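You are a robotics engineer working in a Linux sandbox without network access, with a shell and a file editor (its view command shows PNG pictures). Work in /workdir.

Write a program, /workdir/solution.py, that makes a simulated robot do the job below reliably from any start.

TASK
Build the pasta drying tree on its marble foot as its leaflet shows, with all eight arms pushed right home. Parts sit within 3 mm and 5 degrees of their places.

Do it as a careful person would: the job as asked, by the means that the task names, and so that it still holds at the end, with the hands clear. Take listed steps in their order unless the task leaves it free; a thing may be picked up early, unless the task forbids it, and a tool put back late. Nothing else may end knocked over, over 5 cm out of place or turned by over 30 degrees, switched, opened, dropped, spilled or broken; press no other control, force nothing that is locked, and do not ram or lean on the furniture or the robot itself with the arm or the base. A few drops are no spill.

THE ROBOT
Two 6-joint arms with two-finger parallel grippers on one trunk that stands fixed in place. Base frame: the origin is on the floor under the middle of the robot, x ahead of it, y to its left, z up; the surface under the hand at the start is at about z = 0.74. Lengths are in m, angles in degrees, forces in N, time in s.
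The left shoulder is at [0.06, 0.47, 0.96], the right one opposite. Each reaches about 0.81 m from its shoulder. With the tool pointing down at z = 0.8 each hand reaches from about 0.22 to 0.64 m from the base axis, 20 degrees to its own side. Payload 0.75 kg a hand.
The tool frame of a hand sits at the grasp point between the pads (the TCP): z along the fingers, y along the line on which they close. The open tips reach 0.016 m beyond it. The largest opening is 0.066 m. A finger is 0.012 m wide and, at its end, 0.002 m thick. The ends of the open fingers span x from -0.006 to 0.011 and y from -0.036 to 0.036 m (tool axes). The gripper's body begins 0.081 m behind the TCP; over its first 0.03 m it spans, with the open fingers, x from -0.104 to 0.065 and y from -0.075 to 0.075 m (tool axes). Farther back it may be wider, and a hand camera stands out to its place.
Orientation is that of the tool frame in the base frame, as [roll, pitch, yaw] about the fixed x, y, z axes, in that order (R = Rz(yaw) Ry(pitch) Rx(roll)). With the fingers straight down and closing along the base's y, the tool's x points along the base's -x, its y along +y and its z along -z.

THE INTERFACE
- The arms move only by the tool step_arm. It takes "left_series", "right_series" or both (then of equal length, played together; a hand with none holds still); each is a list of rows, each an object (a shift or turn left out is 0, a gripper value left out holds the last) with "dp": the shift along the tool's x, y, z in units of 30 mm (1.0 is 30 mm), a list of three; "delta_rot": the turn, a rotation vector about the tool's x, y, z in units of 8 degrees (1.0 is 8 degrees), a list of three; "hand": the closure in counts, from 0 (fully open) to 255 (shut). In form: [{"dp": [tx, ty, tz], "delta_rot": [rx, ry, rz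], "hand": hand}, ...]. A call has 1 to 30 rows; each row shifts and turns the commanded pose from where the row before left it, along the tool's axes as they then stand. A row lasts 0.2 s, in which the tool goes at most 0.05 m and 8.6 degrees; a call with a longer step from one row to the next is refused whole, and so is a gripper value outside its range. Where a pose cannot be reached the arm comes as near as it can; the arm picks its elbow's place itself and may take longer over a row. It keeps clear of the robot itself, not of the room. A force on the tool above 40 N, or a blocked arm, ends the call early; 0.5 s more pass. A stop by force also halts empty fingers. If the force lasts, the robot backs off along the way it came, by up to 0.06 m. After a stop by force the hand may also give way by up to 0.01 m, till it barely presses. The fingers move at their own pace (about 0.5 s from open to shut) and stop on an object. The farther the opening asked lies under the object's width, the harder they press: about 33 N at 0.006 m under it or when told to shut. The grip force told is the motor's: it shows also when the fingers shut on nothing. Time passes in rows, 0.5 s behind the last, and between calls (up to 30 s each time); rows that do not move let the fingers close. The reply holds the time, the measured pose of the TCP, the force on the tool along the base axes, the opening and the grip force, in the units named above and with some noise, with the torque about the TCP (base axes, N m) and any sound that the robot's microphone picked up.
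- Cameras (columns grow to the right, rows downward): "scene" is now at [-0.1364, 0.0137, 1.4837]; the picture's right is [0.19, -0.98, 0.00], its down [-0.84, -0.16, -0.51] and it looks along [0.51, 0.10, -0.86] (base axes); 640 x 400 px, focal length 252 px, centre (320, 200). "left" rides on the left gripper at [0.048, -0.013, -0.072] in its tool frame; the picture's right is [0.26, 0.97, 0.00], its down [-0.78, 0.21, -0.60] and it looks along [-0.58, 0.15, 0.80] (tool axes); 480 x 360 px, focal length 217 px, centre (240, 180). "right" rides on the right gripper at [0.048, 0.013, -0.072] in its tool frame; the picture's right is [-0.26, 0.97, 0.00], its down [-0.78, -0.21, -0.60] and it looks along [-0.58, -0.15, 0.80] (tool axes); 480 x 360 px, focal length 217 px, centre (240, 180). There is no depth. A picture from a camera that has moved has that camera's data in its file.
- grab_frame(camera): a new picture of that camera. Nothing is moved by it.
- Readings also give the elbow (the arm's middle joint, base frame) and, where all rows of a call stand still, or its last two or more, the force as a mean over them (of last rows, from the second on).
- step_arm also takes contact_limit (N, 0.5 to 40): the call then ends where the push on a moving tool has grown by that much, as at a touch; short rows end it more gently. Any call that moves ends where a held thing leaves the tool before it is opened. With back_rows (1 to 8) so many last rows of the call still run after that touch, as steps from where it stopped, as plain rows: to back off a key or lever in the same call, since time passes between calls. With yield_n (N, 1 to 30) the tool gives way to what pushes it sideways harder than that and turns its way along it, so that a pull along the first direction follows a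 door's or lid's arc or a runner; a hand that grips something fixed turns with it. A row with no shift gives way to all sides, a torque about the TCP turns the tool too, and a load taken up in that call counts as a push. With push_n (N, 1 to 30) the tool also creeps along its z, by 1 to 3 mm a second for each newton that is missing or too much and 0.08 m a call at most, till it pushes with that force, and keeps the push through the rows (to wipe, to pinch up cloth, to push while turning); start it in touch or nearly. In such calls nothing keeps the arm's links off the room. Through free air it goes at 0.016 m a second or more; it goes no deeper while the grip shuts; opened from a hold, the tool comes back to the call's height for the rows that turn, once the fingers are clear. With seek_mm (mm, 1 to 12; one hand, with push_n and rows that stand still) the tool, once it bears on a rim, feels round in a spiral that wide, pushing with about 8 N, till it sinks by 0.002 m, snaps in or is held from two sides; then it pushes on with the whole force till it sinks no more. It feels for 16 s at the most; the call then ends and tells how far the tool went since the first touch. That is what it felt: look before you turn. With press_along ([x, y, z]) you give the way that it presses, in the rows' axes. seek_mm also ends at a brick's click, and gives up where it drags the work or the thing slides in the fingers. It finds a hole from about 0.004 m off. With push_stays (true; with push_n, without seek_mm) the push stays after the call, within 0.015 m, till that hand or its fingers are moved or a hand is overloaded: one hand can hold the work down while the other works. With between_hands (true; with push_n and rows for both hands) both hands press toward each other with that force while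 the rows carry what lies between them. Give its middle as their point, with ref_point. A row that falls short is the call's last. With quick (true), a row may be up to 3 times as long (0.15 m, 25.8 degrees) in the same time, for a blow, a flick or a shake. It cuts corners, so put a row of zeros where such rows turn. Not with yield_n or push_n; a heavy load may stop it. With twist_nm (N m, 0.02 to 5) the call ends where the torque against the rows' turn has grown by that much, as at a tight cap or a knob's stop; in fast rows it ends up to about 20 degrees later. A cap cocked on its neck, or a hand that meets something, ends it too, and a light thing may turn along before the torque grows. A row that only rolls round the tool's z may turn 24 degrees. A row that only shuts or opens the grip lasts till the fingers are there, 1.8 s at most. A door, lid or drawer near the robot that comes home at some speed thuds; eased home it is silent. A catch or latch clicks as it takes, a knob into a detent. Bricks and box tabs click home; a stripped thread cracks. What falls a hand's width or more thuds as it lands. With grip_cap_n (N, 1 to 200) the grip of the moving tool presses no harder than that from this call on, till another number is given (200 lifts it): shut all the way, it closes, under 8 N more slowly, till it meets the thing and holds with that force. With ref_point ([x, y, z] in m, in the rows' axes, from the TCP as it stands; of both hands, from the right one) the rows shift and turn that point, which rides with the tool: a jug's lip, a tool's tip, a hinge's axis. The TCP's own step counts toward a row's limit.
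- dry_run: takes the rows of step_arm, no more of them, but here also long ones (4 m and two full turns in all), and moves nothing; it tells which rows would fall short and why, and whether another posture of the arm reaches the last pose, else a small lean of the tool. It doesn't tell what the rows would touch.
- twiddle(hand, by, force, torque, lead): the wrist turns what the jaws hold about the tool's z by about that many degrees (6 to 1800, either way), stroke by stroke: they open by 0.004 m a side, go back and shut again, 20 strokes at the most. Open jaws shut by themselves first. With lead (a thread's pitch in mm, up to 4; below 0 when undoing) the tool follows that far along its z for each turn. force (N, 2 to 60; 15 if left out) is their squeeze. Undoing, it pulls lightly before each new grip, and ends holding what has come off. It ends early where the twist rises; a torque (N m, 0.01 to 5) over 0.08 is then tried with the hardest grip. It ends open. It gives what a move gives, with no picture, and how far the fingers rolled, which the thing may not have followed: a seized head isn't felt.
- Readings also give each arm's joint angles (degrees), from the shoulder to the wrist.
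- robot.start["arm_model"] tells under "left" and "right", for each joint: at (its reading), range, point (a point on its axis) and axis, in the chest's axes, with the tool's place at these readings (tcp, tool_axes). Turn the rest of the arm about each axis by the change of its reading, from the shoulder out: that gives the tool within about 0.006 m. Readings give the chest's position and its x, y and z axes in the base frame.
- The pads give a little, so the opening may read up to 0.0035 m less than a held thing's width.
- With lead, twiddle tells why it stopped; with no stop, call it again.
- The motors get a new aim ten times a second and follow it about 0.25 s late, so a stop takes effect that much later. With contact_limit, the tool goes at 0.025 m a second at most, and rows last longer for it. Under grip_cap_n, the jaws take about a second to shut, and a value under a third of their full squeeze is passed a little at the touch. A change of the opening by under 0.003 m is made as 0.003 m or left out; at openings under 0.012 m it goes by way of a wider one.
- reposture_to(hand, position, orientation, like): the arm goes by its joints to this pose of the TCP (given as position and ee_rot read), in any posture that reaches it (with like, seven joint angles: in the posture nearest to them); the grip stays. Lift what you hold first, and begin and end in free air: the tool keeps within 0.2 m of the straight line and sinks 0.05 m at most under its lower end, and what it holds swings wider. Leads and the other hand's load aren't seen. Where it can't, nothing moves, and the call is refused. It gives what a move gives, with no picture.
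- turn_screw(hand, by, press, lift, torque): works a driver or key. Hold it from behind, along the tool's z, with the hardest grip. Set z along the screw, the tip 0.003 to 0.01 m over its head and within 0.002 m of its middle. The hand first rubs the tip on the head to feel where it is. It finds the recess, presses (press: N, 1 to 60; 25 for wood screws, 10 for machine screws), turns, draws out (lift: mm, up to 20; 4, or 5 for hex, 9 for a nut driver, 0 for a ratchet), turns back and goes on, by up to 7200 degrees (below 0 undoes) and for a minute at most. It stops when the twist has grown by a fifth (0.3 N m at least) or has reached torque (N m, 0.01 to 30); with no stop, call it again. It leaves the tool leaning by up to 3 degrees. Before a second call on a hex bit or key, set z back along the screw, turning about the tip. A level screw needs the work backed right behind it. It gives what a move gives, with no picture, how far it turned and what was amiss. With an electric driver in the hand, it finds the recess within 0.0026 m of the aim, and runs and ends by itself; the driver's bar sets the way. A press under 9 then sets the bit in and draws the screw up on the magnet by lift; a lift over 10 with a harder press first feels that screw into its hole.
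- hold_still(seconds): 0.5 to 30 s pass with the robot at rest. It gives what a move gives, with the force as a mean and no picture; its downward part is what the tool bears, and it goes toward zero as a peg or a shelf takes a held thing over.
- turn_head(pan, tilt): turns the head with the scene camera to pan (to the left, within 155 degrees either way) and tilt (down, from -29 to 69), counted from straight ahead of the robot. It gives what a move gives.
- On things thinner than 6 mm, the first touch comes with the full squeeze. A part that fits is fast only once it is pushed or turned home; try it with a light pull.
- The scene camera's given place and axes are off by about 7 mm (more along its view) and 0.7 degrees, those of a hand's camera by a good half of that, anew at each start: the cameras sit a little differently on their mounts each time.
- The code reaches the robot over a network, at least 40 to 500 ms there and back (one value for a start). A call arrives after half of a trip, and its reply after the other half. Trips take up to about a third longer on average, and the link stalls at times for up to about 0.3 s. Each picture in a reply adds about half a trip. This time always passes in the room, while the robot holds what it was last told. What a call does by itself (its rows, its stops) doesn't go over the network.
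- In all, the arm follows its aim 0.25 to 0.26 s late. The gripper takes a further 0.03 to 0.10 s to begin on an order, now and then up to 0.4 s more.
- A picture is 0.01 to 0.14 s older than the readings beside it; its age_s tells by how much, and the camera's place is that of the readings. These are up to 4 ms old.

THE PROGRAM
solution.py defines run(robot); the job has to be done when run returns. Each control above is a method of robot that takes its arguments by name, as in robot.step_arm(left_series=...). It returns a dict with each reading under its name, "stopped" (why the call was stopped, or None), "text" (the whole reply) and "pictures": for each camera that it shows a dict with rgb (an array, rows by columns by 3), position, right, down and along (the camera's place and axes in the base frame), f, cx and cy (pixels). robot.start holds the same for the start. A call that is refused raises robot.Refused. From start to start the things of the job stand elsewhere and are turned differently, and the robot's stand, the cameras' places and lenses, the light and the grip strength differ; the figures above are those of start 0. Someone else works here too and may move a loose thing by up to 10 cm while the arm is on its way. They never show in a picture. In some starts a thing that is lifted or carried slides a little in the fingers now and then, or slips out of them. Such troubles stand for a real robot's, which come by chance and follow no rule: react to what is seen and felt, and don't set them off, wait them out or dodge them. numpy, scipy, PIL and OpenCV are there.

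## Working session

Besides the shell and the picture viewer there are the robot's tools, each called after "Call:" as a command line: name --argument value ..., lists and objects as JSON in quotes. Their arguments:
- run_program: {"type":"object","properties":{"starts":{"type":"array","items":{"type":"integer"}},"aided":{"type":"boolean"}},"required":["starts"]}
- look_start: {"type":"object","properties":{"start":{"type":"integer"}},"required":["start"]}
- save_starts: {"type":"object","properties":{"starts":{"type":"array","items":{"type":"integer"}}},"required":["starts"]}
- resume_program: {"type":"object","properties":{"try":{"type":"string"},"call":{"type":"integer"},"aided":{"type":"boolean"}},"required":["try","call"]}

Start 0 reads:
t: 0.0
left_position: [0.2736, 0.0964, 1.0609]
left_ee_rot: [179.4, -0.3, 180.0]
left_ft_force: [-0.7, 0.0, 0.0]
left_torque: [-0.01, -0.02, 0.05]
left_grip_width: 0.0659
left_grip_force: 0.0
left_joint angles: [60.2, 14.7, 0.0, 70.4, 0.0, 95.6, 60.2]
left_elbow: [0.1259, 0.3542, 1.235]
right_position: [0.3136, -0.1656, 1.0435]
right_ee_rot: [-179.5, -0.3, 180.0]
right_ft_force: [-0.6, 0.3, -0.5]
right_torque: [-0.04, 0.02, -0.02]
right_grip_width: 0.0659
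right_grip_force: 0.1
right_joint angles: [50.2, 7.5, 0.0, 83.7, 0.0, 89.4, 50.1]
right_elbow: [0.123, -0.3941, 1.25]
chest position: [-0.0001, 0.0, 0.96]
chest axes: [[1.0, 0.0, 0.0], [0.0, 1.0, 0.0], [0.0, 0.0, 1.0]]
head pan, tilt: [11.0, 59.0]
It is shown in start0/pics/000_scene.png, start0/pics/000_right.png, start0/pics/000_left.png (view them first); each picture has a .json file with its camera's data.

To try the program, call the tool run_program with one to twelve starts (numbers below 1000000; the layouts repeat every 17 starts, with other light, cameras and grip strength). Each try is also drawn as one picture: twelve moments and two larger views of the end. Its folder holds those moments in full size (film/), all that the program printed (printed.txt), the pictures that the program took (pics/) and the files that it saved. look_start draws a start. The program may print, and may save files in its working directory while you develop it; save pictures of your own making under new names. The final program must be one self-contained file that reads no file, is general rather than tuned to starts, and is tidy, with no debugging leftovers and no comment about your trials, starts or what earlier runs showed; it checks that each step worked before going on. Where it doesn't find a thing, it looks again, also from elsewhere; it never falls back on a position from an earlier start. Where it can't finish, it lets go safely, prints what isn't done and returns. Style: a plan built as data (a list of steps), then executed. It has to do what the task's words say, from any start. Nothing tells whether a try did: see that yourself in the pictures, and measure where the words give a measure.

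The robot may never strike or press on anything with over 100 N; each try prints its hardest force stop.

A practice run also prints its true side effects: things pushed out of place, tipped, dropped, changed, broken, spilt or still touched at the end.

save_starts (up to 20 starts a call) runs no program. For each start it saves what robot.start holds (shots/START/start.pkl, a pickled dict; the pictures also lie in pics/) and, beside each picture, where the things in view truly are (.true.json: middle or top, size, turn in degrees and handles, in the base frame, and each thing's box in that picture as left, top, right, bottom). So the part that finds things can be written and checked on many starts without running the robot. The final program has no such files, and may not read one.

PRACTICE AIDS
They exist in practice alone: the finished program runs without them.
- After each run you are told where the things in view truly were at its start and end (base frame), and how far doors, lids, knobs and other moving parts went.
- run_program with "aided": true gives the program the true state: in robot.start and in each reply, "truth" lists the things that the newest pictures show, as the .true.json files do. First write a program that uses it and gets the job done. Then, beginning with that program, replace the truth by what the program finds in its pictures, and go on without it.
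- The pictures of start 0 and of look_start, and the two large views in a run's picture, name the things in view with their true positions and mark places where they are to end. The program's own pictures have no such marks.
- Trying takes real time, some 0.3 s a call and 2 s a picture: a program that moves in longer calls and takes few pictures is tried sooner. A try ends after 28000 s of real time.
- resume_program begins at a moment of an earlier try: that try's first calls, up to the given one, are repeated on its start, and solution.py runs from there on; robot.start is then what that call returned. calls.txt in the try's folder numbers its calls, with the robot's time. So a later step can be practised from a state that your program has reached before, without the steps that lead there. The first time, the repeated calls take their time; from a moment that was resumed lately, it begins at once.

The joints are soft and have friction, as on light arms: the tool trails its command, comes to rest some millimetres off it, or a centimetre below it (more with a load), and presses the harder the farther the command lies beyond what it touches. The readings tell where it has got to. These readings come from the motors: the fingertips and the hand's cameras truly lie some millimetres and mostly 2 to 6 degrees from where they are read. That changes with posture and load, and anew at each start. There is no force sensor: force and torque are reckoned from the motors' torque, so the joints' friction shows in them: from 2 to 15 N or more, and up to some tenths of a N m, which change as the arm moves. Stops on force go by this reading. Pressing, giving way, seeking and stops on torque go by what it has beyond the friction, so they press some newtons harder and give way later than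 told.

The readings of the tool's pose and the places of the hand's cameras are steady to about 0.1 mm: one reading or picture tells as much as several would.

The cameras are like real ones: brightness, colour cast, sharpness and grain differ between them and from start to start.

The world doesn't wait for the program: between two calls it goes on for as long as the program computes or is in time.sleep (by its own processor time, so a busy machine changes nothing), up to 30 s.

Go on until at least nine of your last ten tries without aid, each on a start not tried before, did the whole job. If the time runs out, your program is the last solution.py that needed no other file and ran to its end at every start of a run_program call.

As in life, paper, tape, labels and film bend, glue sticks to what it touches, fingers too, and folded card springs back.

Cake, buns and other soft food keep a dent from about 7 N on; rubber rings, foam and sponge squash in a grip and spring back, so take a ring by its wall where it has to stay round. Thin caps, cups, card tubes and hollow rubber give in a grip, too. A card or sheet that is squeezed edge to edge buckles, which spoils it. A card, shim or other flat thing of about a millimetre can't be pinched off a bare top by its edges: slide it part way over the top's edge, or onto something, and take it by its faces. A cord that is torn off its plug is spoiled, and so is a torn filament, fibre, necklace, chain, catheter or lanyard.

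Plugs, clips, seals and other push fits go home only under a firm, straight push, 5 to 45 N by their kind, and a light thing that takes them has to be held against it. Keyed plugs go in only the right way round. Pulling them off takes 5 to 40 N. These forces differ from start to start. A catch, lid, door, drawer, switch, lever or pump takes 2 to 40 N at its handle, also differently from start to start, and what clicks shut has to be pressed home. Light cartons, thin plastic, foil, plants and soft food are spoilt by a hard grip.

```bash
cd /workdir; ls -laR . | head -50; cat start0/pics/*.json; nproc; free -g; python3 -V; pip list 2>/dev/null
```

```text
.:
total 16
drwxr-xr-x  4 agent agent 4096 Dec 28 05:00 .
drwxr-xr-x 22 root  root  4096 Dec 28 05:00 ..
drwxr-xr-x  2 agent agent 4096 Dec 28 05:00 pics
drwxr-xr-x  3 agent agent 4096 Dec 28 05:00 start0

./pics:
total 8
drwxr-xr-x 2 agent agent 4096 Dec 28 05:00 .
drwxr-xr-x 4 agent agent 4096 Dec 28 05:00 ..

./start0:
total 12
drwxr-xr-x 3 agent agent 4096 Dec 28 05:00 .
drwxr-xr-x 4 agent agent 4096 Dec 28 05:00 ..
drwxr-xr-x 2 agent agent 4096 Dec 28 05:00 pics

./start0/pics:
total 1024
drwxr-xr-x 2 agent agent   4096 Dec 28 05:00 .
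drwxr-xr-x 3 agent agent   4096 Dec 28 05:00 ..
-rw-r--r-- 1 agent agent    198 Jan  1  1970 000_left.json
-rw-r--r-- 1 agent agent 305137 Jan  1  1970 000_left.png
-rw-r--r-- 1 agent agent    199 Jan  1  1970 000_right.json
-rw-r--r-- 1 agent agent 253795 Jan  1  1970 000_right.png
-rw-r--r-- 1 agent agent    198 Jan  1  1970 000_scene.json
-rw-r--r-- 1 agent agent 465358 Jan  1  1970 000_scene.png
{"position": [0.2276, 0.0834, 1.1333], "right": [-0.2569, 0.9664, 0.0125], "down": [0.7788, 0.1993, 0.5948], "along": [0.5723, 0.1625, -0.8038], "f": 217.4, "cx": 240.0, "cy": 180.0, "age_s": 0.032}{"position": [0.2648, -0.153, 1.1166], "right": [0.2541, 0.9671, -0.0088], "down": [0.7797, -0.1995, 0.5937], "along": [0.5724, -0.1578, -0.8047], "f": 217.4, "cx": 240.0, "cy": 180.0, "age_s": 0.04}{"position": [-0.1364, 0.0137, 1.4837], "right": [0.1916, -0.9815, 0.0], "down": [-0.8416, -0.1643, -0.5145], "along": [0.505, 0.0986, -0.8575], "f": 251.5, "cx": 320.0, "cy": 200.0, "age_s": 0.025}2
               total        used        free      shared  buff/cache   available
Mem:               3           0           3           0           0           3
Swap:              0           0           0
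Python 3.13.15
```

View /workdir/start0/pics/000_scene.png

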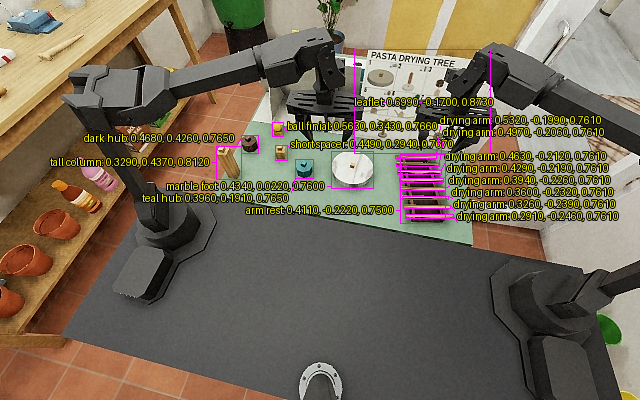

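View /workdir/start0/pics/000_right.png

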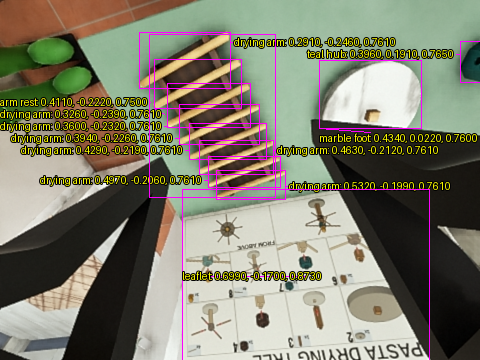

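View /workdir/start0/pics/000_left.png

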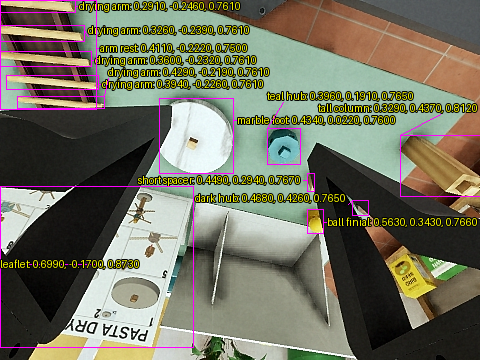

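Call:
save_starts --starts '[0,1,2,3,4,5,6,7,8,9,10,11,12,13,14,15,16]'

```text
shots/0: start.pkl, pics/000_scene.true.json, pics/000_right.true.json, pics/000_left.true.json
shots/1: start.pkl, pics/000_scene.true.json, pics/000_right.true.json, pics/000_left.true.json
shots/2: start.pkl, pics/000_scene.true.json, pics/000_right.true.json, pics/000_left.true.json
shots/3: start.pkl, pics/000_scene.true.json, pics/000_right.true.json, pics/000_left.true.json
shots/4: start.pkl, pics/000_scene.true.json, pics/000_right.true.json, pics/000_left.true.json
shots/5: start.pkl, pics/000_scene.true.json, pics/000_right.true.json, pics/000_left.true.json
shots/6: start.pkl, pics/000_scene.true.json, pics/000_right.true.json, pics/000_left.true.json
shots/7: start.pkl, pics/000_scene.true.json, pics/000_right.true.json, pics/000_left.true.json
shots/8: start.pkl, pics/000_scene.true.json, pics/000_right.true.json, pics/000_left.true.json
shots/9: start.pkl, pics/000_scene.true.json, pics/000_right.true.json, pics/000_left.true.json
shots/10: start.pkl, pics/000_scene.true.json, pics/000_right.true.json, pics/000_left.true.json
shots/11: start.pkl, pics/000_scene.true.json, pics/000_right.true.json, pics/000_left.true.json
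shots/12: start.pkl, pics/000_scene.true.json, pics/000_right.true.json, pics/000_left.true.json
shots/13: start.pkl, pics/000_scene.true.json, pics/000_right.true.json, pics/000_left.true.json
shots/14: start.pkl, pics/000_scene.true.json, pics/000_right.true.json, pics/000_left.true.json
shots/15: start.pkl, pics/000_scene.true.json, pics/000_right.true.json, pics/000_left.true.json
shots/16: start.pkl, pics/000_scene.true.json, pics/000_right.true.json, pics/000_left.true.json
```

```bash
cd /workdir; ls -R shots | head -40; cat shots/0/pics/*scene.true.json; python3 -c "
import pickle
d=pickle.load(open('shots/0/start.pkl','rb'))
for k,v in d.items():
    if k!='pictures': print(k, repr(v)[:3000])
print({k:list(v) for k,v in d['pictures'].items()})
"; python3 -c "import cv2,scipy,numpy,PIL;print(cv2.__version__,scipy.__version__,numpy.__version__,PIL.__version__)"; python3 -c "import matplotlib"
```

```text
shots:
0
1
10
11
12
13
14
15
16
2
3
4
5
6
7
8
9

shots/0:
pics
start.pkl

shots/0/pics:
000_left.json
000_left.png
000_left.true.json
000_right.json
000_right.png
000_right.true.json
000_scene.json
000_scene.png
000_scene.true.json

shots/1:
pics
start.pkl

shots/1/pics:
000_left.json
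{"time_s": 0.0, "things": [{"name": "marble foot", "centre": [0.434, 0.022, 0.76], "size": [0.15, 0.15, 0.041], "yaw": -101.0, "tilt": 0, "foot_top_z": [0.74, 0.781], "box": [331, 151, 373, 188]}, {"name": "tall column", "centre": [0.329, 0.437, 0.812], "size": [0.034, 0.034, 0.145], "yaw": -178.0, "tilt": 0, "foot_top_z": [0.74, 0.885], "box": [216, 146, 241, 179]}, {"name": "dark hub", "centre": [0.468, 0.426, 0.765], "size": [0.056, 0.056, 0.051], "yaw": -21.0, "tilt": 0, "foot_top_z": [0.74, 0.791], "box": [241, 135, 258, 153]}, {"name": "short spacer", "centre": [0.449, 0.294, 0.767], "size": [0.034, 0.034, 0.055], "yaw": -170.0, "tilt": 0, "foot_top_z": [0.74, 0.795], "box": [275, 145, 287, 160]}, {"name": "teal hub", "centre": [0.396, 0.191, 0.765], "size": [0.056, 0.056, 0.051], "yaw": -13.0, "tilt": 0, "foot_top_z": [0.74, 0.791], "box": [295, 159, 313, 178]}, {"name": "ball finial", "centre": [0.563, 0.343, 0.766], "size": [0.036, 0.036, 0.053], "yaw": -154.0, "tilt": 0, "foot_top_z": [0.74, 0.793], "box": [272, 122, 283, 136]}, {"name": "drying arm", "centre": [0.291, -0.246, 0.761], "size": [0.01, 0.01, 0.15], "yaw": -180.0, "tilt": 90, "foot_top_z": [0.756, 0.766], "box": [405, 214, 453, 218]}, {"name": "drying arm", "centre": [0.326, -0.239, 0.761], "size": [0.01, 0.01, 0.15], "yaw": -180.0, "tilt": 90, "foot_top_z": [0.756, 0.766], "box": [403, 205, 450, 208]}, {"name": "drying arm", "centre": [0.36, -0.232, 0.761], "size": [0.01, 0.01, 0.15], "yaw": -180.0, "tilt": 90, "foot_top_z": [0.756, 0.766], "box": [402, 196, 448, 199]}, {"name": "drying arm", "centre": [0.394, -0.226, 0.761], "size": [0.01, 0.01, 0.15], "yaw": -180.0, "tilt": 90, "foot_top_z": [0.756, 0.766], "box": [400, 187, 445, 190]}, {"name": "drying arm", "centre": [0.429, -0.219, 0.761], "size":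 [0.01, 0.01, 0.15], "yaw": -180.0, "tilt": 90, "foot_top_z": [0.756, 0.766], "box": [399, 178, 443, 182]}, {"name": "drying arm", "centre": [0.463, -0.212, 0.761], "size": [0.01, 0.01, 0.15], "yaw": -180.0, "tilt": 90, "foot_top_z": [0.756, 0.766], "box": [397, 170, 441, 174]}, {"name": "drying arm", "centre": [0.497, -0.206, 0.761], "size": [0.01, 0.01, 0.15], "yaw": -180.0, "tilt": 90, "foot_top_z": [0.756, 0.766], "box": [396, 163, 439, 166]}, {"name": "drying arm", "centre": [0.532, -0.199, 0.761], "size": [0.01, 0.01, 0.15], "yaw": -180.0, "tilt": 90, "foot_top_z": [0.756, 0.766], "box": [395, 155, 436, 158]}, {"name": "arm rest", "centre": [0.411, -0.222, 0.75], "size": [0.1, 0.27, 0.021], "yaw": -79.0, "tilt": 0, "foot_top_z": [0.74, 0.761], "box": [400, 154, 445, 223]}, {"name": "leaflet", "centre": [0.699, -0.17, 0.873], "size": [0.42, 0.193, 0.265], "yaw": -90.0, "tilt": 0, "foot_top_z": [0.74, 1.005], "box": [354, 49, 490, 153]}]}stopped None
text 't: 0.0\nleft_position: [0.2736, 0.0964, 1.0609]\nleft_ee_rot: [179.4, -0.3, 180.0]\nleft_ft_force: [-0.7, 0.0, 0.0]\nleft_torque: [-0.01, -0.02, 0.05]\nleft_grip_width: 0.0659\nleft_grip_force: 0.0\nleft_joint angles: [60.2, 14.7, 0.0, 70.4, 0.0, 95.6, 60.2]\nleft_elbow: [0.1259, 0.3542, 1.235]\nright_position: [0.3136, -0.1656, 1.0435]\nright_ee_rot: [-179.5, -0.3, 180.0]\nright_ft_force: [-0.6, 0.3, -0.5]\nright_torque: [-0.04, 0.02, -0.02]\nright_grip_width: 0.0659\nright_grip_force: 0.1\nright_joint angles: [50.2, 7.5, 0.0, 83.7, 0.0, 89.4, 50.1]\nright_elbow: [0.123, -0.3941, 1.25]\nchest position: [-0.0001, 0.0, 0.96]\nchest axes: [[1.0, 0.0, 0.0], [0.0, 1.0, 0.0], [0.0, 0.0, 1.0]]\nhead pan, tilt: [11.0, 59.0]'
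t 0.0
left_position [0.2736, 0.0964, 1.0609]
left_ee_rot [179.4, -0.3, 180.0]
left_ft_force [-0.7, 0.0, 0.0]
left_torque [-0.01, -0.02, 0.05]
left_grip_width 0.0659
left_grip_force 0.0
left_joint angles [60.2, 14.7, 0.0, 70.4, 0.0, 95.6, 60.2]
left_elbow [0.1259, 0.3542, 1.235]
right_position [0.3136, -0.1656, 1.0435]
right_ee_rot [-179.5, -0.3, 180.0]
right_ft_force [-0.6, 0.3, -0.5]
right_torque [-0.04, 0.02, -0.02]
right_grip_width 0.0659
right_grip_force 0.1
right_joint angles [50.2, 7.5, 0.0, 83.7, 0.0, 89.4, 50.1]
right_elbow [0.123, -0.3941, 1.25]
chest position [-0.0001, 0.0, 0.96]
chest axes [[1.0, 0.0, 0.0], [0.0, 1.0, 0.0], [0.0, 0.0, 1.0]]
head pan, tilt [11.0, 59.0]
arm_model {'left': {'at': [60.23, 14.72, 0.0, 70.39, 0.0, 95.61, 60.17], 'range': [[-175.0, 175.0], [-104.0, 70.0], [0.0, 0.0], [2.0, 178.0], [-175.0, 175.0], [-105.0, 126.0], [-175.0, 175.0]], 'point': [[0.06, 0.47, -0.048], [0.06, 0.47, 0.0], [0.06, 0.47, 0.0], [0.1265, 0.3538, 0.275], [0.2254, 0.1809, 0.2921], [0.2749, 0.0944, 0.3006], [0.2742, 0.0955, 0.1958]], 'axis': [[0.0, 0.0, -1.0], [0.868, 0.4965, 0.0], [0.0, 0.0, 0.0], [0.868, 0.4965, 0.0], [-0.4947, 0.8649, -0.0852], [0.868, 0.4965, 0.0], [0.0062, -0.0108, 0.9999]], 'slides': [False, False, False, False, False, False, False], 'tcp': [0.2737, 0.0965, 0.1009], 'tool_axes': [[-1.0, 0.0002, 0.0054], [0.0002, 0.9999, 0.0108], [-0.0054, 0.0108, -0.9999]]}, 'right': {'at': [50.22, 7.54, 0.0, 83.69, 0.0, 89.38, 50.14], 'range': [[-175.0, 175.0], [-104.0, 70.0], [0.0, 0.0], [2.0, 178.0], [-175.0, 175.0], [-105.0, 126.0], [-175.0, 175.0]], 'point': [[0.06, -0.47, -0.0481], [0.06, -0.47, 0.0], [0.06, -0.47, 0.0], [0.1229, -0.3944, 0.2896], [0.2509, -0.2407, 0.2853], [0.3148, -0.1639, 0.2832], [0.3141, -0.1647, 0.1784]], 'axis': [[0.0, 0.0, 1.0],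 [-0.7686, 0.6398, 0.0], [0.0, 0.0, 0.0], [-0.7686, 0.6398, 0.0], [0.6396, 0.7684, -0.0215], [-0.7686, 0.6398, 0.0], [-0.0068, -0.0082, -0.9999]], 'slides': [False, False, False, False, False, False, False], 'tcp': [0.3135, -0.1655, 0.0834], 'tool_axes': [[-1.0, -0.0007, 0.006], [-0.0008, 1.0, -0.0082], [-0.006, -0.0082, -0.9999]]}}
{'scene': ['position', 'right', 'down', 'along', 'f', 'cx', 'cy', 'age_s', 'rgb'], 'right': ['position', 'right', 'down', 'along', 'f', 'cx', 'cy', 'age_s', 'rgb'], 'left': ['position', 'right', 'down', 'along', 'f', 'cx', 'cy', 'age_s', 'rgb']}
4.12.0 1.16.1 2.3.5 12.3.0Traceback (most recent call last):
  File "<string>", line 1, in <module>
    import matplotlib
ModuleNotFoundError: No module named 'matplotlib'
```

```bash
cd /workdir; cat > /tmp/a.py <<'E'
import pickle, json, numpy as np, cv2
ims=[]
for s in range(17):
    d=pickle.load(open(f'shots/{s}/start.pkl','rb'))
    T={}
    t=json.load(open(f'shots/{s}/pics/000_scene.true.json'))
    print('---',s,d['left_position'],d['right_position'],d['head pan, tilt'],d['chest position'], d['pictures']['scene']['f'], d['pictures']['left']['f'])
    na=0
    for th in t['things']:
        if th['name']=='drying arm':
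            na+=1
            if na not in (1,8): continue
        print('  ',th['name'],th['centre'],th['size'],th['yaw'],th['foot_top_z'])
    ims.append(d['pictures']['scene']['rgb'][:,:,::-1])
for k in range(3):
    sub=ims[k*6:k*6+6]
    while len(sub)<6: sub.append(np.zeros_like(ims[0]))
    cv2.imwrite(f'/tmp/m{k}.png',np.vstack([np.hstack(sub[i*2:i*2+2]) for i in range(3)]))
E
python3 /tmp/a.py
```

```text
--- 0 [0.2736, 0.0964, 1.0609] [0.3136, -0.1656, 1.0435] [11.0, 59.0] [-0.0001, 0.0, 0.96] 251.5 217.4
   marble foot [0.434, 0.022, 0.76] [0.15, 0.15, 0.041] -101.0 [0.74, 0.781]
   tall column [0.329, 0.437, 0.812] [0.034, 0.034, 0.145] -178.0 [0.74, 0.885]
   dark hub [0.468, 0.426, 0.765] [0.056, 0.056, 0.051] -21.0 [0.74, 0.791]
   short spacer [0.449, 0.294, 0.767] [0.034, 0.034, 0.055] -170.0 [0.74, 0.795]
   teal hub [0.396, 0.191, 0.765] [0.056, 0.056, 0.051] -13.0 [0.74, 0.791]
   ball finial [0.563, 0.343, 0.766] [0.036, 0.036, 0.053] -154.0 [0.74, 0.793]
   drying arm [0.291, -0.246, 0.761] [0.01, 0.01, 0.15] -180.0 [0.756, 0.766]
   drying arm [0.532, -0.199, 0.761] [0.01, 0.01, 0.15] -180.0 [0.756, 0.766]
   arm rest [0.411, -0.222, 0.75] [0.1, 0.27, 0.021] -79.0 [0.74, 0.761]
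   leaflet [0.699, -0.17, 0.873] [0.42, 0.193, 0.265] -90.0 [0.74, 1.005]
--- 1 [0.3456, 0.077, 1.0059] [0.3603, -0.3025, 1.0616] [14.7, 61.1] [0.0, 0.0001, 0.9599] 254.9 217.4
   marble foot [0.497, -0.041, 0.76] [0.15, 0.15, 0.041] -116.0 [0.74, 0.781]
   tall column [0.452, 0.168, 0.812] [0.034, 0.034, 0.145] 16.0 [0.74, 0.885]
   dark hub [0.373, 0.223, 0.765] [0.056, 0.056, 0.051] 135.0 [0.74, 0.791]
   short spacer [0.511, 0.271, 0.767] [0.034, 0.034, 0.055] -82.0 [0.74, 0.795]
   teal hub [0.346, -0.082, 0.765] [0.056, 0.056, 0.051] 19.0 [0.74, 0.791]
   ball finial [0.452, 0.345, 0.766] [0.036, 0.036, 0.053] 19.0 [0.74, 0.793]
   drying arm [0.364, -0.307, 0.761] [0.01, 0.01, 0.15] 0.0 [0.756, 0.766]
   drying arm [0.606, -0.271, 0.761] [0.01, 0.01, 0.15] 0.0 [0.756, 0.766]
   arm rest [0.485, -0.289, 0.75] [0.1, 0.27, 0.021] -82.0 [0.74, 0.761]
--- 2 [0.3173, 0.1583, 1.0405] [0.3275, -0.1349, 1.0121] [5.2, 40.7] [-0.0001, -0.0, 0.9598] 303.2 217.4
   marble foot [0.437, 0.084, 0.76] [0.15, 0.15, 0.041] -116.0 [0.74, 0.781]
   tall column [0.584, 0.178, 0.812] [0.034, 0.034, 0.145] -52.0 [0.74, 0.885]
   dark hub [0.422, 0.321, 0.765] [0.056, 0.056, 0.051] 42.0 [0.74, 0.791]
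   short spacer [0.498, 0.39, 0.767] [0.034, 0.034, 0.055] -93.0 [0.74, 0.795]
   teal hub [0.546, 0.29, 0.765] [0.056, 0.056, 0.051] 43.0 [0.74, 0.791]
   ball finial [0.4, 0.226, 0.766] [0.036, 0.036, 0.053] 70.0 [0.74, 0.793]
   drying arm [0.352, -0.114, 0.761] [0.01, 0.01, 0.15] 0.0 [0.756, 0.766]
   drying arm [0.588, -0.18, 0.761] [0.01, 0.01, 0.15] 0.0 [0.756, 0.766]
   arm rest [0.47, -0.147, 0.75] [0.1, 0.27, 0.021] -106.0 [0.74, 0.761]
--- 3 [0.2892, 0.0215, 1.0529] [0.3768, -0.272, 1.0225] [-4.3, 53.2] [-0.0, 0.0001, 0.9599] 240.4 217.4
   marble foot [0.411, 0.025, 0.76] [0.15, 0.15, 0.041] -116.0 [0.74, 0.781]
   tall column [0.372, 0.262, 0.812] [0.034, 0.034, 0.145] -9.0 [0.74, 0.885]
   dark hub [0.263, 0.369, 0.765] [0.056, 0.056, 0.051] 145.0 [0.74, 0.791]
   short spacer [0.33, 0.177, 0.767] [0.034, 0.034, 0.055] 122.0 [0.74, 0.795]
   teal hub [0.461, 0.332, 0.765] [0.056, 0.056, 0.051] 152.0 [0.74, 0.791]
   ball finial [0.22, 0.211, 0.766] [0.036, 0.036, 0.053] 97.0 [0.74, 0.793]
   drying arm [0.237, -0.288, 0.761] [0.01, 0.01, 0.15] 0.0 [0.756, 0.766]
   drying arm [0.466, -0.2, 0.761] [0.01, 0.01, 0.15] 0.0 [0.756, 0.766]
   arm rest [0.351, -0.244, 0.75] [0.1, 0.27, 0.021] -69.0 [0.74, 0.761]
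   leaflet [0.638, -0.175, 0.873] [0.42, 0.193, 0.265] -92.0 [0.74, 1.005]
--- 4 [0.2881, 0.0354, 1.0487] [0.3781, -0.2544, 0.9941] [0.5, 44.3] [-0.0001, -0.0001, 0.9598] 297.9 217.4
   marble foot [0.485, -0.086, 0.76] [0.15, 0.15, 0.041] -107.0 [0.74, 0.781]
   tall column [0.397, 0.189, 0.812] [0.034, 0.034, 0.145] 42.0 [0.74, 0.885]
   dark hub [0.495, 0.241, 0.765] [0.056, 0.056, 0.051] -64.0 [0.74, 0.791]
   short spacer [0.434, 0.36, 0.767] [0.034, 0.034, 0.055] 117.0 [0.74, 0.795]
   teal hub [0.438, 0.073, 0.765] [0.056, 0.056, 0.051] 178.0 [0.74, 0.791]
   ball finial [0.336, 0.049, 0.766] [0.036, 0.036, 0.053] 24.0 [0.74, 0.793]
   drying arm [0.359, -0.309, 0.761] [0.01, 0.01, 0.15] 0.0 [0.756, 0.766]
   drying arm [0.604, -0.304, 0.761] [0.01, 0.01, 0.15] 0.0 [0.756, 0.766]
   arm rest [0.481, -0.307, 0.75] [0.1, 0.27, 0.021] -89.0 [0.74, 0.761]
   leaflet [0.749, -0.22, 0.873] [0.42, 0.193, 0.265] -90.0 [0.74, 1.005]
--- 5 [0.2823, 0.0667, 1.0872] [0.3109, -0.1701, 1.0851] [18.6, 53.9] [-0.0, -0.0001, 0.9603] 311.3 217.4
   marble foot [0.421, -0.003, 0.76] [0.15, 0.15, 0.041] 179.0 [0.74, 0.781]
   tall column [0.567, -0.003, 0.812] [0.034, 0.034, 0.145] -67.0 [0.74, 0.885]
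   dark hub [0.427, 0.343, 0.765] [0.056, 0.056, 0.051] -118.0 [0.74, 0.791]
   short spacer [0.302, 0.192, 0.767] [0.034, 0.034, 0.055] 3.0 [0.74, 0.795]
   teal hub [0.452, 0.211, 0.765] [0.056, 0.056, 0.051] -26.0 [0.74, 0.791]
   ball finial [0.297, 0.299, 0.766] [0.036, 0.036, 0.053] 116.0 [0.74, 0.793]
   drying arm [0.301, -0.182, 0.761] [0.01, 0.01, 0.15] 0.0 [0.756, 0.766]
   drying arm [0.546, -0.194, 0.761] [0.01, 0.01, 0.15] 0.0 [0.756, 0.766]
   arm rest [0.424, -0.188, 0.75] [0.1, 0.27, 0.021] -93.0 [0.74, 0.761]
--- 6 [0.334, 0.1166, 0.9975] [0.358, -0.2164, 1.06] [3.5, 45.8] [0.0001, -0.0001, 0.9599] 292.1 217.4
   marble foot [0.385, 0.021, 0.76] [0.15, 0.15, 0.041] -90.0 [0.74, 0.781]
   tall column [0.459, 0.196, 0.812] [0.034, 0.034, 0.145] -146.0 [0.74, 0.885]
   dark hub [0.533, -0.007, 0.765] [0.056, 0.056, 0.051] 164.0 [0.74, 0.791]
   short spacer [0.436, 0.314, 0.767] [0.034, 0.034, 0.055] 58.0 [0.74, 0.795]
   teal hub [0.53, 0.114, 0.765] [0.056, 0.056, 0.051] -104.0 [0.74, 0.791]
   ball finial [0.543, 0.317, 0.766] [0.036, 0.036, 0.053] 117.0 [0.74, 0.793]
   drying arm [0.284, -0.232, 0.761] [0.01, 0.01, 0.15] 0.0 [0.756, 0.766]
   drying arm [0.529, -0.243, 0.761] [0.01, 0.01, 0.15] 0.0 [0.756, 0.766]
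   arm rest [0.406, -0.238, 0.75] [0.1, 0.27, 0.021] -93.0 [0.74, 0.761]
   leaflet [0.694, -0.177, 0.873] [0.42, 0.193, 0.265] -89.0 [0.74, 1.005]
--- 7 [0.3525, 0.0295, 0.9575] [0.3577, -0.3225, 1.0372] [10.0, 48.4] [-0.0001, 0.0001, 0.9601] 269.9 217.4
   marble foot [0.32, -0.057, 0.76] [0.15, 0.15, 0.041] -83.0 [0.74, 0.781]
   tall column [0.38, 0.242, 0.812] [0.034, 0.034, 0.145] -6.0 [0.74, 0.885]
   dark hub [0.277, 0.326, 0.765] [0.056, 0.056, 0.051] 88.0 [0.74, 0.791]
   short spacer [0.498, 0.088, 0.767] [0.034, 0.034, 0.055] 150.0 [0.74, 0.795]
   teal hub [0.331, 0.13, 0.765] [0.056, 0.056, 0.051] 128.0 [0.74, 0.791]
   ball finial [0.238, 0.121, 0.766] [0.036, 0.036, 0.053] -81.0 [0.74, 0.793]
   drying arm [0.248, -0.308, 0.761] [0.01, 0.01, 0.15] 0.0 [0.756, 0.766]
   drying arm [0.492, -0.327, 0.761] [0.01, 0.01, 0.15] 0.0 [0.756, 0.766]
   arm rest [0.37, -0.317, 0.75] [0.1, 0.27, 0.021] -94.0 [0.74, 0.761]
   leaflet [0.651, 0.16, 0.873] [0.42, 0.193, 0.265] 90.0 [0.74, 1.005]
--- 8 [0.3535, -0.0165, 0.9567] [0.3448, -0.3275, 1.0044] [-4.3, 46.2] [0.0, 0.0001, 0.9601] 245.3 217.4
   marble foot [0.385, -0.126, 0.76] [0.15, 0.15, 0.041] -154.0 [0.74, 0.781]
   tall column [0.524, 0.3, 0.812] [0.034, 0.034, 0.145] -17.0 [0.74, 0.885]
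   dark hub [0.325, 0.267, 0.765] [0.056, 0.056, 0.051] 166.0 [0.74, 0.791]
   short spacer [0.514, 0.115, 0.767] [0.034, 0.034, 0.055] -25.0 [0.74, 0.795]
   teal hub [0.515, 0.028, 0.765] [0.056, 0.056, 0.051] 176.0 [0.74, 0.791]
   ball finial [0.509, 0.225, 0.766] [0.036, 0.036, 0.053] -60.0 [0.74, 0.793]
   drying arm [0.318, -0.359, 0.761] [0.01, 0.01, 0.15] 0.0 [0.756, 0.766]
   drying arm [0.563, -0.364, 0.761] [0.01, 0.01, 0.15] 0.0 [0.756, 0.766]
   arm rest [0.44, -0.362, 0.75] [0.1, 0.27, 0.021] -91.0 [0.74, 0.761]
   leaflet [0.699, -0.27, 0.873] [0.42, 0.193, 0.265] -90.0 [0.74, 1.005]
--- 9 [0.2887, -0.0236, 0.957] [0.4122, -0.4385, 1.024] [2.2, 58.9] [0.0, 0.0, 0.96] 276.9 217.4
   marble foot [0.528, -0.201, 0.76] [0.15, 0.15, 0.041] 156.0 [0.74, 0.781]
   tall column [0.541, -0.041, 0.812] [0.034, 0.034, 0.145] -84.0 [0.74, 0.885]
   dark hub [0.578, 0.095, 0.765] [0.056, 0.056, 0.051] -117.0 [0.74, 0.791]
   short spacer [0.43, 0.268, 0.767] [0.034, 0.034, 0.055] -32.0 [0.74, 0.795]
   teal hub [0.46, 0.118, 0.765] [0.056, 0.056, 0.051] -74.0 [0.74, 0.791]
   ball finial [0.635, 0.296, 0.766] [0.036, 0.036, 0.053] 76.0 [0.74, 0.793]
   drying arm [0.365, -0.41, 0.761] [0.01, 0.01, 0.15] 0.0 [0.756, 0.766]
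   drying arm [0.61, -0.418, 0.761] [0.01, 0.01, 0.15] 0.0 [0.756, 0.766]
   arm rest [0.488, -0.414, 0.75] [0.1, 0.27, 0.021] -92.0 [0.74, 0.761]
   leaflet [0.799, -0.32, 0.873] [0.42, 0.193, 0.265] -90.0 [0.74, 1.005]
--- 10 [0.3447, 0.082, 1.019] [0.2997, -0.7424, 1.0051] [8.3, 42.4] [0.0001, -0.0001, 0.9601] 307.8 217.4
   marble foot [0.592, 0.084, 0.76] [0.15, 0.15, 0.041] 7.0 [0.74, 0.781]
   tall column [0.539, 0.215, 0.812] [0.034, 0.034, 0.145] -3.0 [0.74, 0.885]
   dark hub [0.43, 0.099, 0.765] [0.056, 0.056, 0.051] -98.0 [0.74, 0.791]
   short spacer [0.591, 0.31, 0.767] [0.034, 0.034, 0.055] -44.0 [0.74, 0.795]
   teal hub [0.686, 0.382, 0.765] [0.056, 0.056, 0.051] 150.0 [0.74, 0.791]
   ball finial [0.488, 0.406, 0.766] [0.036, 0.036, 0.053] 172.0 [0.74, 0.793]
   drying arm [0.457, -0.254, 0.761] [0.01, 0.01, 0.15] 0.0 [0.756, 0.766]
   drying arm [0.696, -0.304, 0.761] [0.01, 0.01, 0.15] 0.0 [0.756, 0.766]
--- 11 [0.3537, 0.0153, 0.9903] [0.3684, -0.2965, 1.0329] [-0.9, 47.8] [-0.0, -0.0002, 0.96] 270.5 217.4
   marble foot [0.411, -0.083, 0.76] [0.15, 0.15, 0.041] -102.0 [0.74, 0.781]
   tall column [0.493, 0.049, 0.812] [0.034, 0.034, 0.145] 121.0 [0.74, 0.885]
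   dark hub [0.562, 0.122, 0.765] [0.056, 0.056, 0.051] 3.0 [0.74, 0.791]
   short spacer [0.4, 0.31, 0.767] [0.034, 0.034, 0.055] 59.0 [0.74, 0.795]
   teal hub [0.374, 0.121, 0.765] [0.056, 0.056, 0.051] -41.0 [0.74, 0.791]
   ball finial [0.44, 0.23, 0.766] [0.036, 0.036, 0.053] -104.0 [0.74, 0.793]
   drying arm [0.314, -0.283, 0.761] [0.01, 0.01, 0.15] 0.0 [0.756, 0.766]
   drying arm [0.559, -0.279, 0.761] [0.01, 0.01, 0.15] 0.0 [0.756, 0.766]
   arm rest [0.437, -0.281, 0.75] [0.1, 0.27, 0.021] -89.0 [0.74, 0.761]
   leaflet [0.742, -0.224, 0.873] [0.42, 0.193, 0.265] -90.0 [0.74, 1.005]
--- 12 [0.2852, -0.0506, 0.9556] [0.3061, -0.3663, 1.0048] [-19.7, 55.9] [-0.0002, 0.0001, 0.9599] 277.8 217.4
   marble foot [0.461, -0.118, 0.76] [0.15, 0.15, 0.041] -67.0 [0.74, 0.781]
   tall column [0.403, 0.245, 0.812] [0.034, 0.034, 0.145] 57.0 [0.74, 0.885]
   dark hub [0.336, 0.034, 0.765] [0.056, 0.056, 0.051] -96.0 [0.74, 0.791]
   short spacer [0.313, 0.148, 0.767] [0.034, 0.034, 0.055] 9.0 [0.74, 0.795]
   teal hub [0.31, -0.142, 0.765] [0.056, 0.056, 0.051] -15.0 [0.74, 0.791]
   ball finial [0.452, 0.103, 0.766] [0.036, 0.036, 0.053] -171.0 [0.74, 0.793]
   drying arm [0.282, -0.427, 0.761] [0.01, 0.01, 0.15] 0.0 [0.756, 0.766]
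   drying arm [0.508, -0.333, 0.761] [0.01, 0.01, 0.15] 0.0 [0.756, 0.766]
   arm rest [0.395, -0.38, 0.75] [0.1, 0.27, 0.021] -68.0 [0.74, 0.761]
   leaflet [0.716, -0.326, 0.873] [0.42, 0.193, 0.265] -89.0 [0.74, 1.005]
--- 13 [0.2838, 0.0592, 1.0428] [0.3159, -0.1606, 1.0354] [8.8, 52.8] [-0.0, 0.0002, 0.96] 271.2 217.4
   marble foot [0.442, 0.049, 0.76] [0.15, 0.15, 0.041] 16.0 [0.74, 0.781]
   tall column [0.532, 0.43, 0.812] [0.034, 0.034, 0.145] 176.0 [0.74, 0.885]
   dark hub [0.411, 0.479, 0.765] [0.056, 0.056, 0.051] 130.0 [0.74, 0.791]
   short spacer [0.576, 0.068, 0.767] [0.034, 0.034, 0.055] 90.0 [0.74, 0.795]
   teal hub [0.438, 0.326, 0.765] [0.056, 0.056, 0.051] 13.0 [0.74, 0.791]
   ball finial [0.429, 0.197, 0.766] [0.036, 0.036, 0.053] 49.0 [0.74, 0.793]
   drying arm [0.348, -0.18, 0.761] [0.01, 0.01, 0.15] 0.0 [0.756, 0.766]
   drying arm [0.59, -0.219, 0.761] [0.01, 0.01, 0.15] 0.0 [0.756, 0.766]
   arm rest [0.469, -0.199, 0.75] [0.1, 0.27, 0.021] -99.0 [0.74, 0.761]
--- 14 [0.2764, 0.0898, 1.0572] [0.3243, -0.1421, 0.9936] [-7.2, 48.5] [-0.0001, 0.0, 0.9599] 264.8 217.4
   marble foot [0.543, 0.049, 0.76] [0.15, 0.15, 0.041] -77.0 [0.74, 0.781]
   tall column [0.46, 0.291, 0.812] [0.034, 0.034, 0.145] -79.0 [0.74, 0.885]
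   dark hub [0.576, 0.352, 0.765] [0.056, 0.056, 0.051] 170.0 [0.74, 0.791]
   short spacer [0.594, 0.257, 0.767] [0.034, 0.034, 0.055] -32.0 [0.74, 0.795]
   teal hub [0.478, 0.194, 0.765] [0.056, 0.056, 0.051] 51.0 [0.74, 0.791]
   ball finial [0.371, 0.295, 0.766] [0.036, 0.036, 0.053] 179.0 [0.74, 0.793]
   drying arm [0.392, -0.175, 0.761] [0.01, 0.01, 0.15] 0.0 [0.756, 0.766]
   drying arm [0.617, -0.274, 0.761] [0.01, 0.01, 0.15] 0.0 [0.756, 0.766]
   arm rest [0.504, -0.225, 0.75] [0.1, 0.27, 0.021] -114.0 [0.74, 0.761]
--- 15 [0.3961, 0.6015, 0.944] [0.3407, -0.2993, 1.0873] [-17.0, 53.0] [0.0001, 0.0001, 0.96] 249.0 217.4
   marble foot [0.479, -0.098, 0.76] [0.15, 0.15, 0.041] -124.0 [0.74, 0.781]
   tall column [0.558, 0.173, 0.812] [0.034, 0.034, 0.145] 100.0 [0.74, 0.885]
   dark hub [0.391, 0.33, 0.765] [0.056, 0.056, 0.051] 35.0 [0.74, 0.791]
   short spacer [0.615, 0.067, 0.767] [0.034, 0.034, 0.055] 138.0 [0.74, 0.795]
   teal hub [0.535, 0.061, 0.765] [0.056, 0.056, 0.051] 120.0 [0.74, 0.791]
   ball finial [0.384, 0.221, 0.766] [0.036, 0.036, 0.053] -92.0 [0.74, 0.793]
   drying arm [0.361, -0.363, 0.761] [0.01, 0.01, 0.15] 0.0 [0.756, 0.766]
   drying arm [0.602, -0.319, 0.761] [0.01, 0.01, 0.15] 0.0 [0.756, 0.766]
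   arm rest [0.481, -0.341, 0.75] [0.1, 0.27, 0.021] -79.0 [0.74, 0.761]
--- 16 [0.3472, 0.0702, 1.0387] [0.377, -0.3001, 1.0073] [14.0, 60.4] [0.0001, -0.0001, 0.96] 249.7 217.4
   marble foot [0.446, 0.03, 0.76] [0.15, 0.15, 0.041] 91.0 [0.74, 0.781]
   tall column [0.539, 0.313, 0.812] [0.034, 0.034, 0.145] -162.0 [0.74, 0.885]
   dark hub [0.423, 0.214, 0.765] [0.056, 0.056, 0.051] 167.0 [0.74, 0.791]
   short spacer [0.338, 0.171, 0.767] [0.034, 0.034, 0.055] 78.0 [0.74, 0.795]
   teal hub [0.538, 0.204, 0.765] [0.056, 0.056, 0.051] 109.0 [0.74, 0.791]
   ball finial [0.425, 0.326, 0.766] [0.036, 0.036, 0.053] 158.0 [0.74, 0.793]
   drying arm [0.324, -0.3, 0.761] [0.01, 0.01, 0.15] 0.0 [0.756, 0.766]
   drying arm [0.568, -0.279, 0.761] [0.01, 0.01, 0.15] 0.0 [0.756, 0.766]
   arm rest [0.446, -0.29, 0.75] [0.1, 0.27, 0.021] -85.0 [0.74, 0.761]
   leaflet [0.699, -0.22, 0.873] [0.42, 0.193, 0.265] -90.0 [0.74, 1.005]
```

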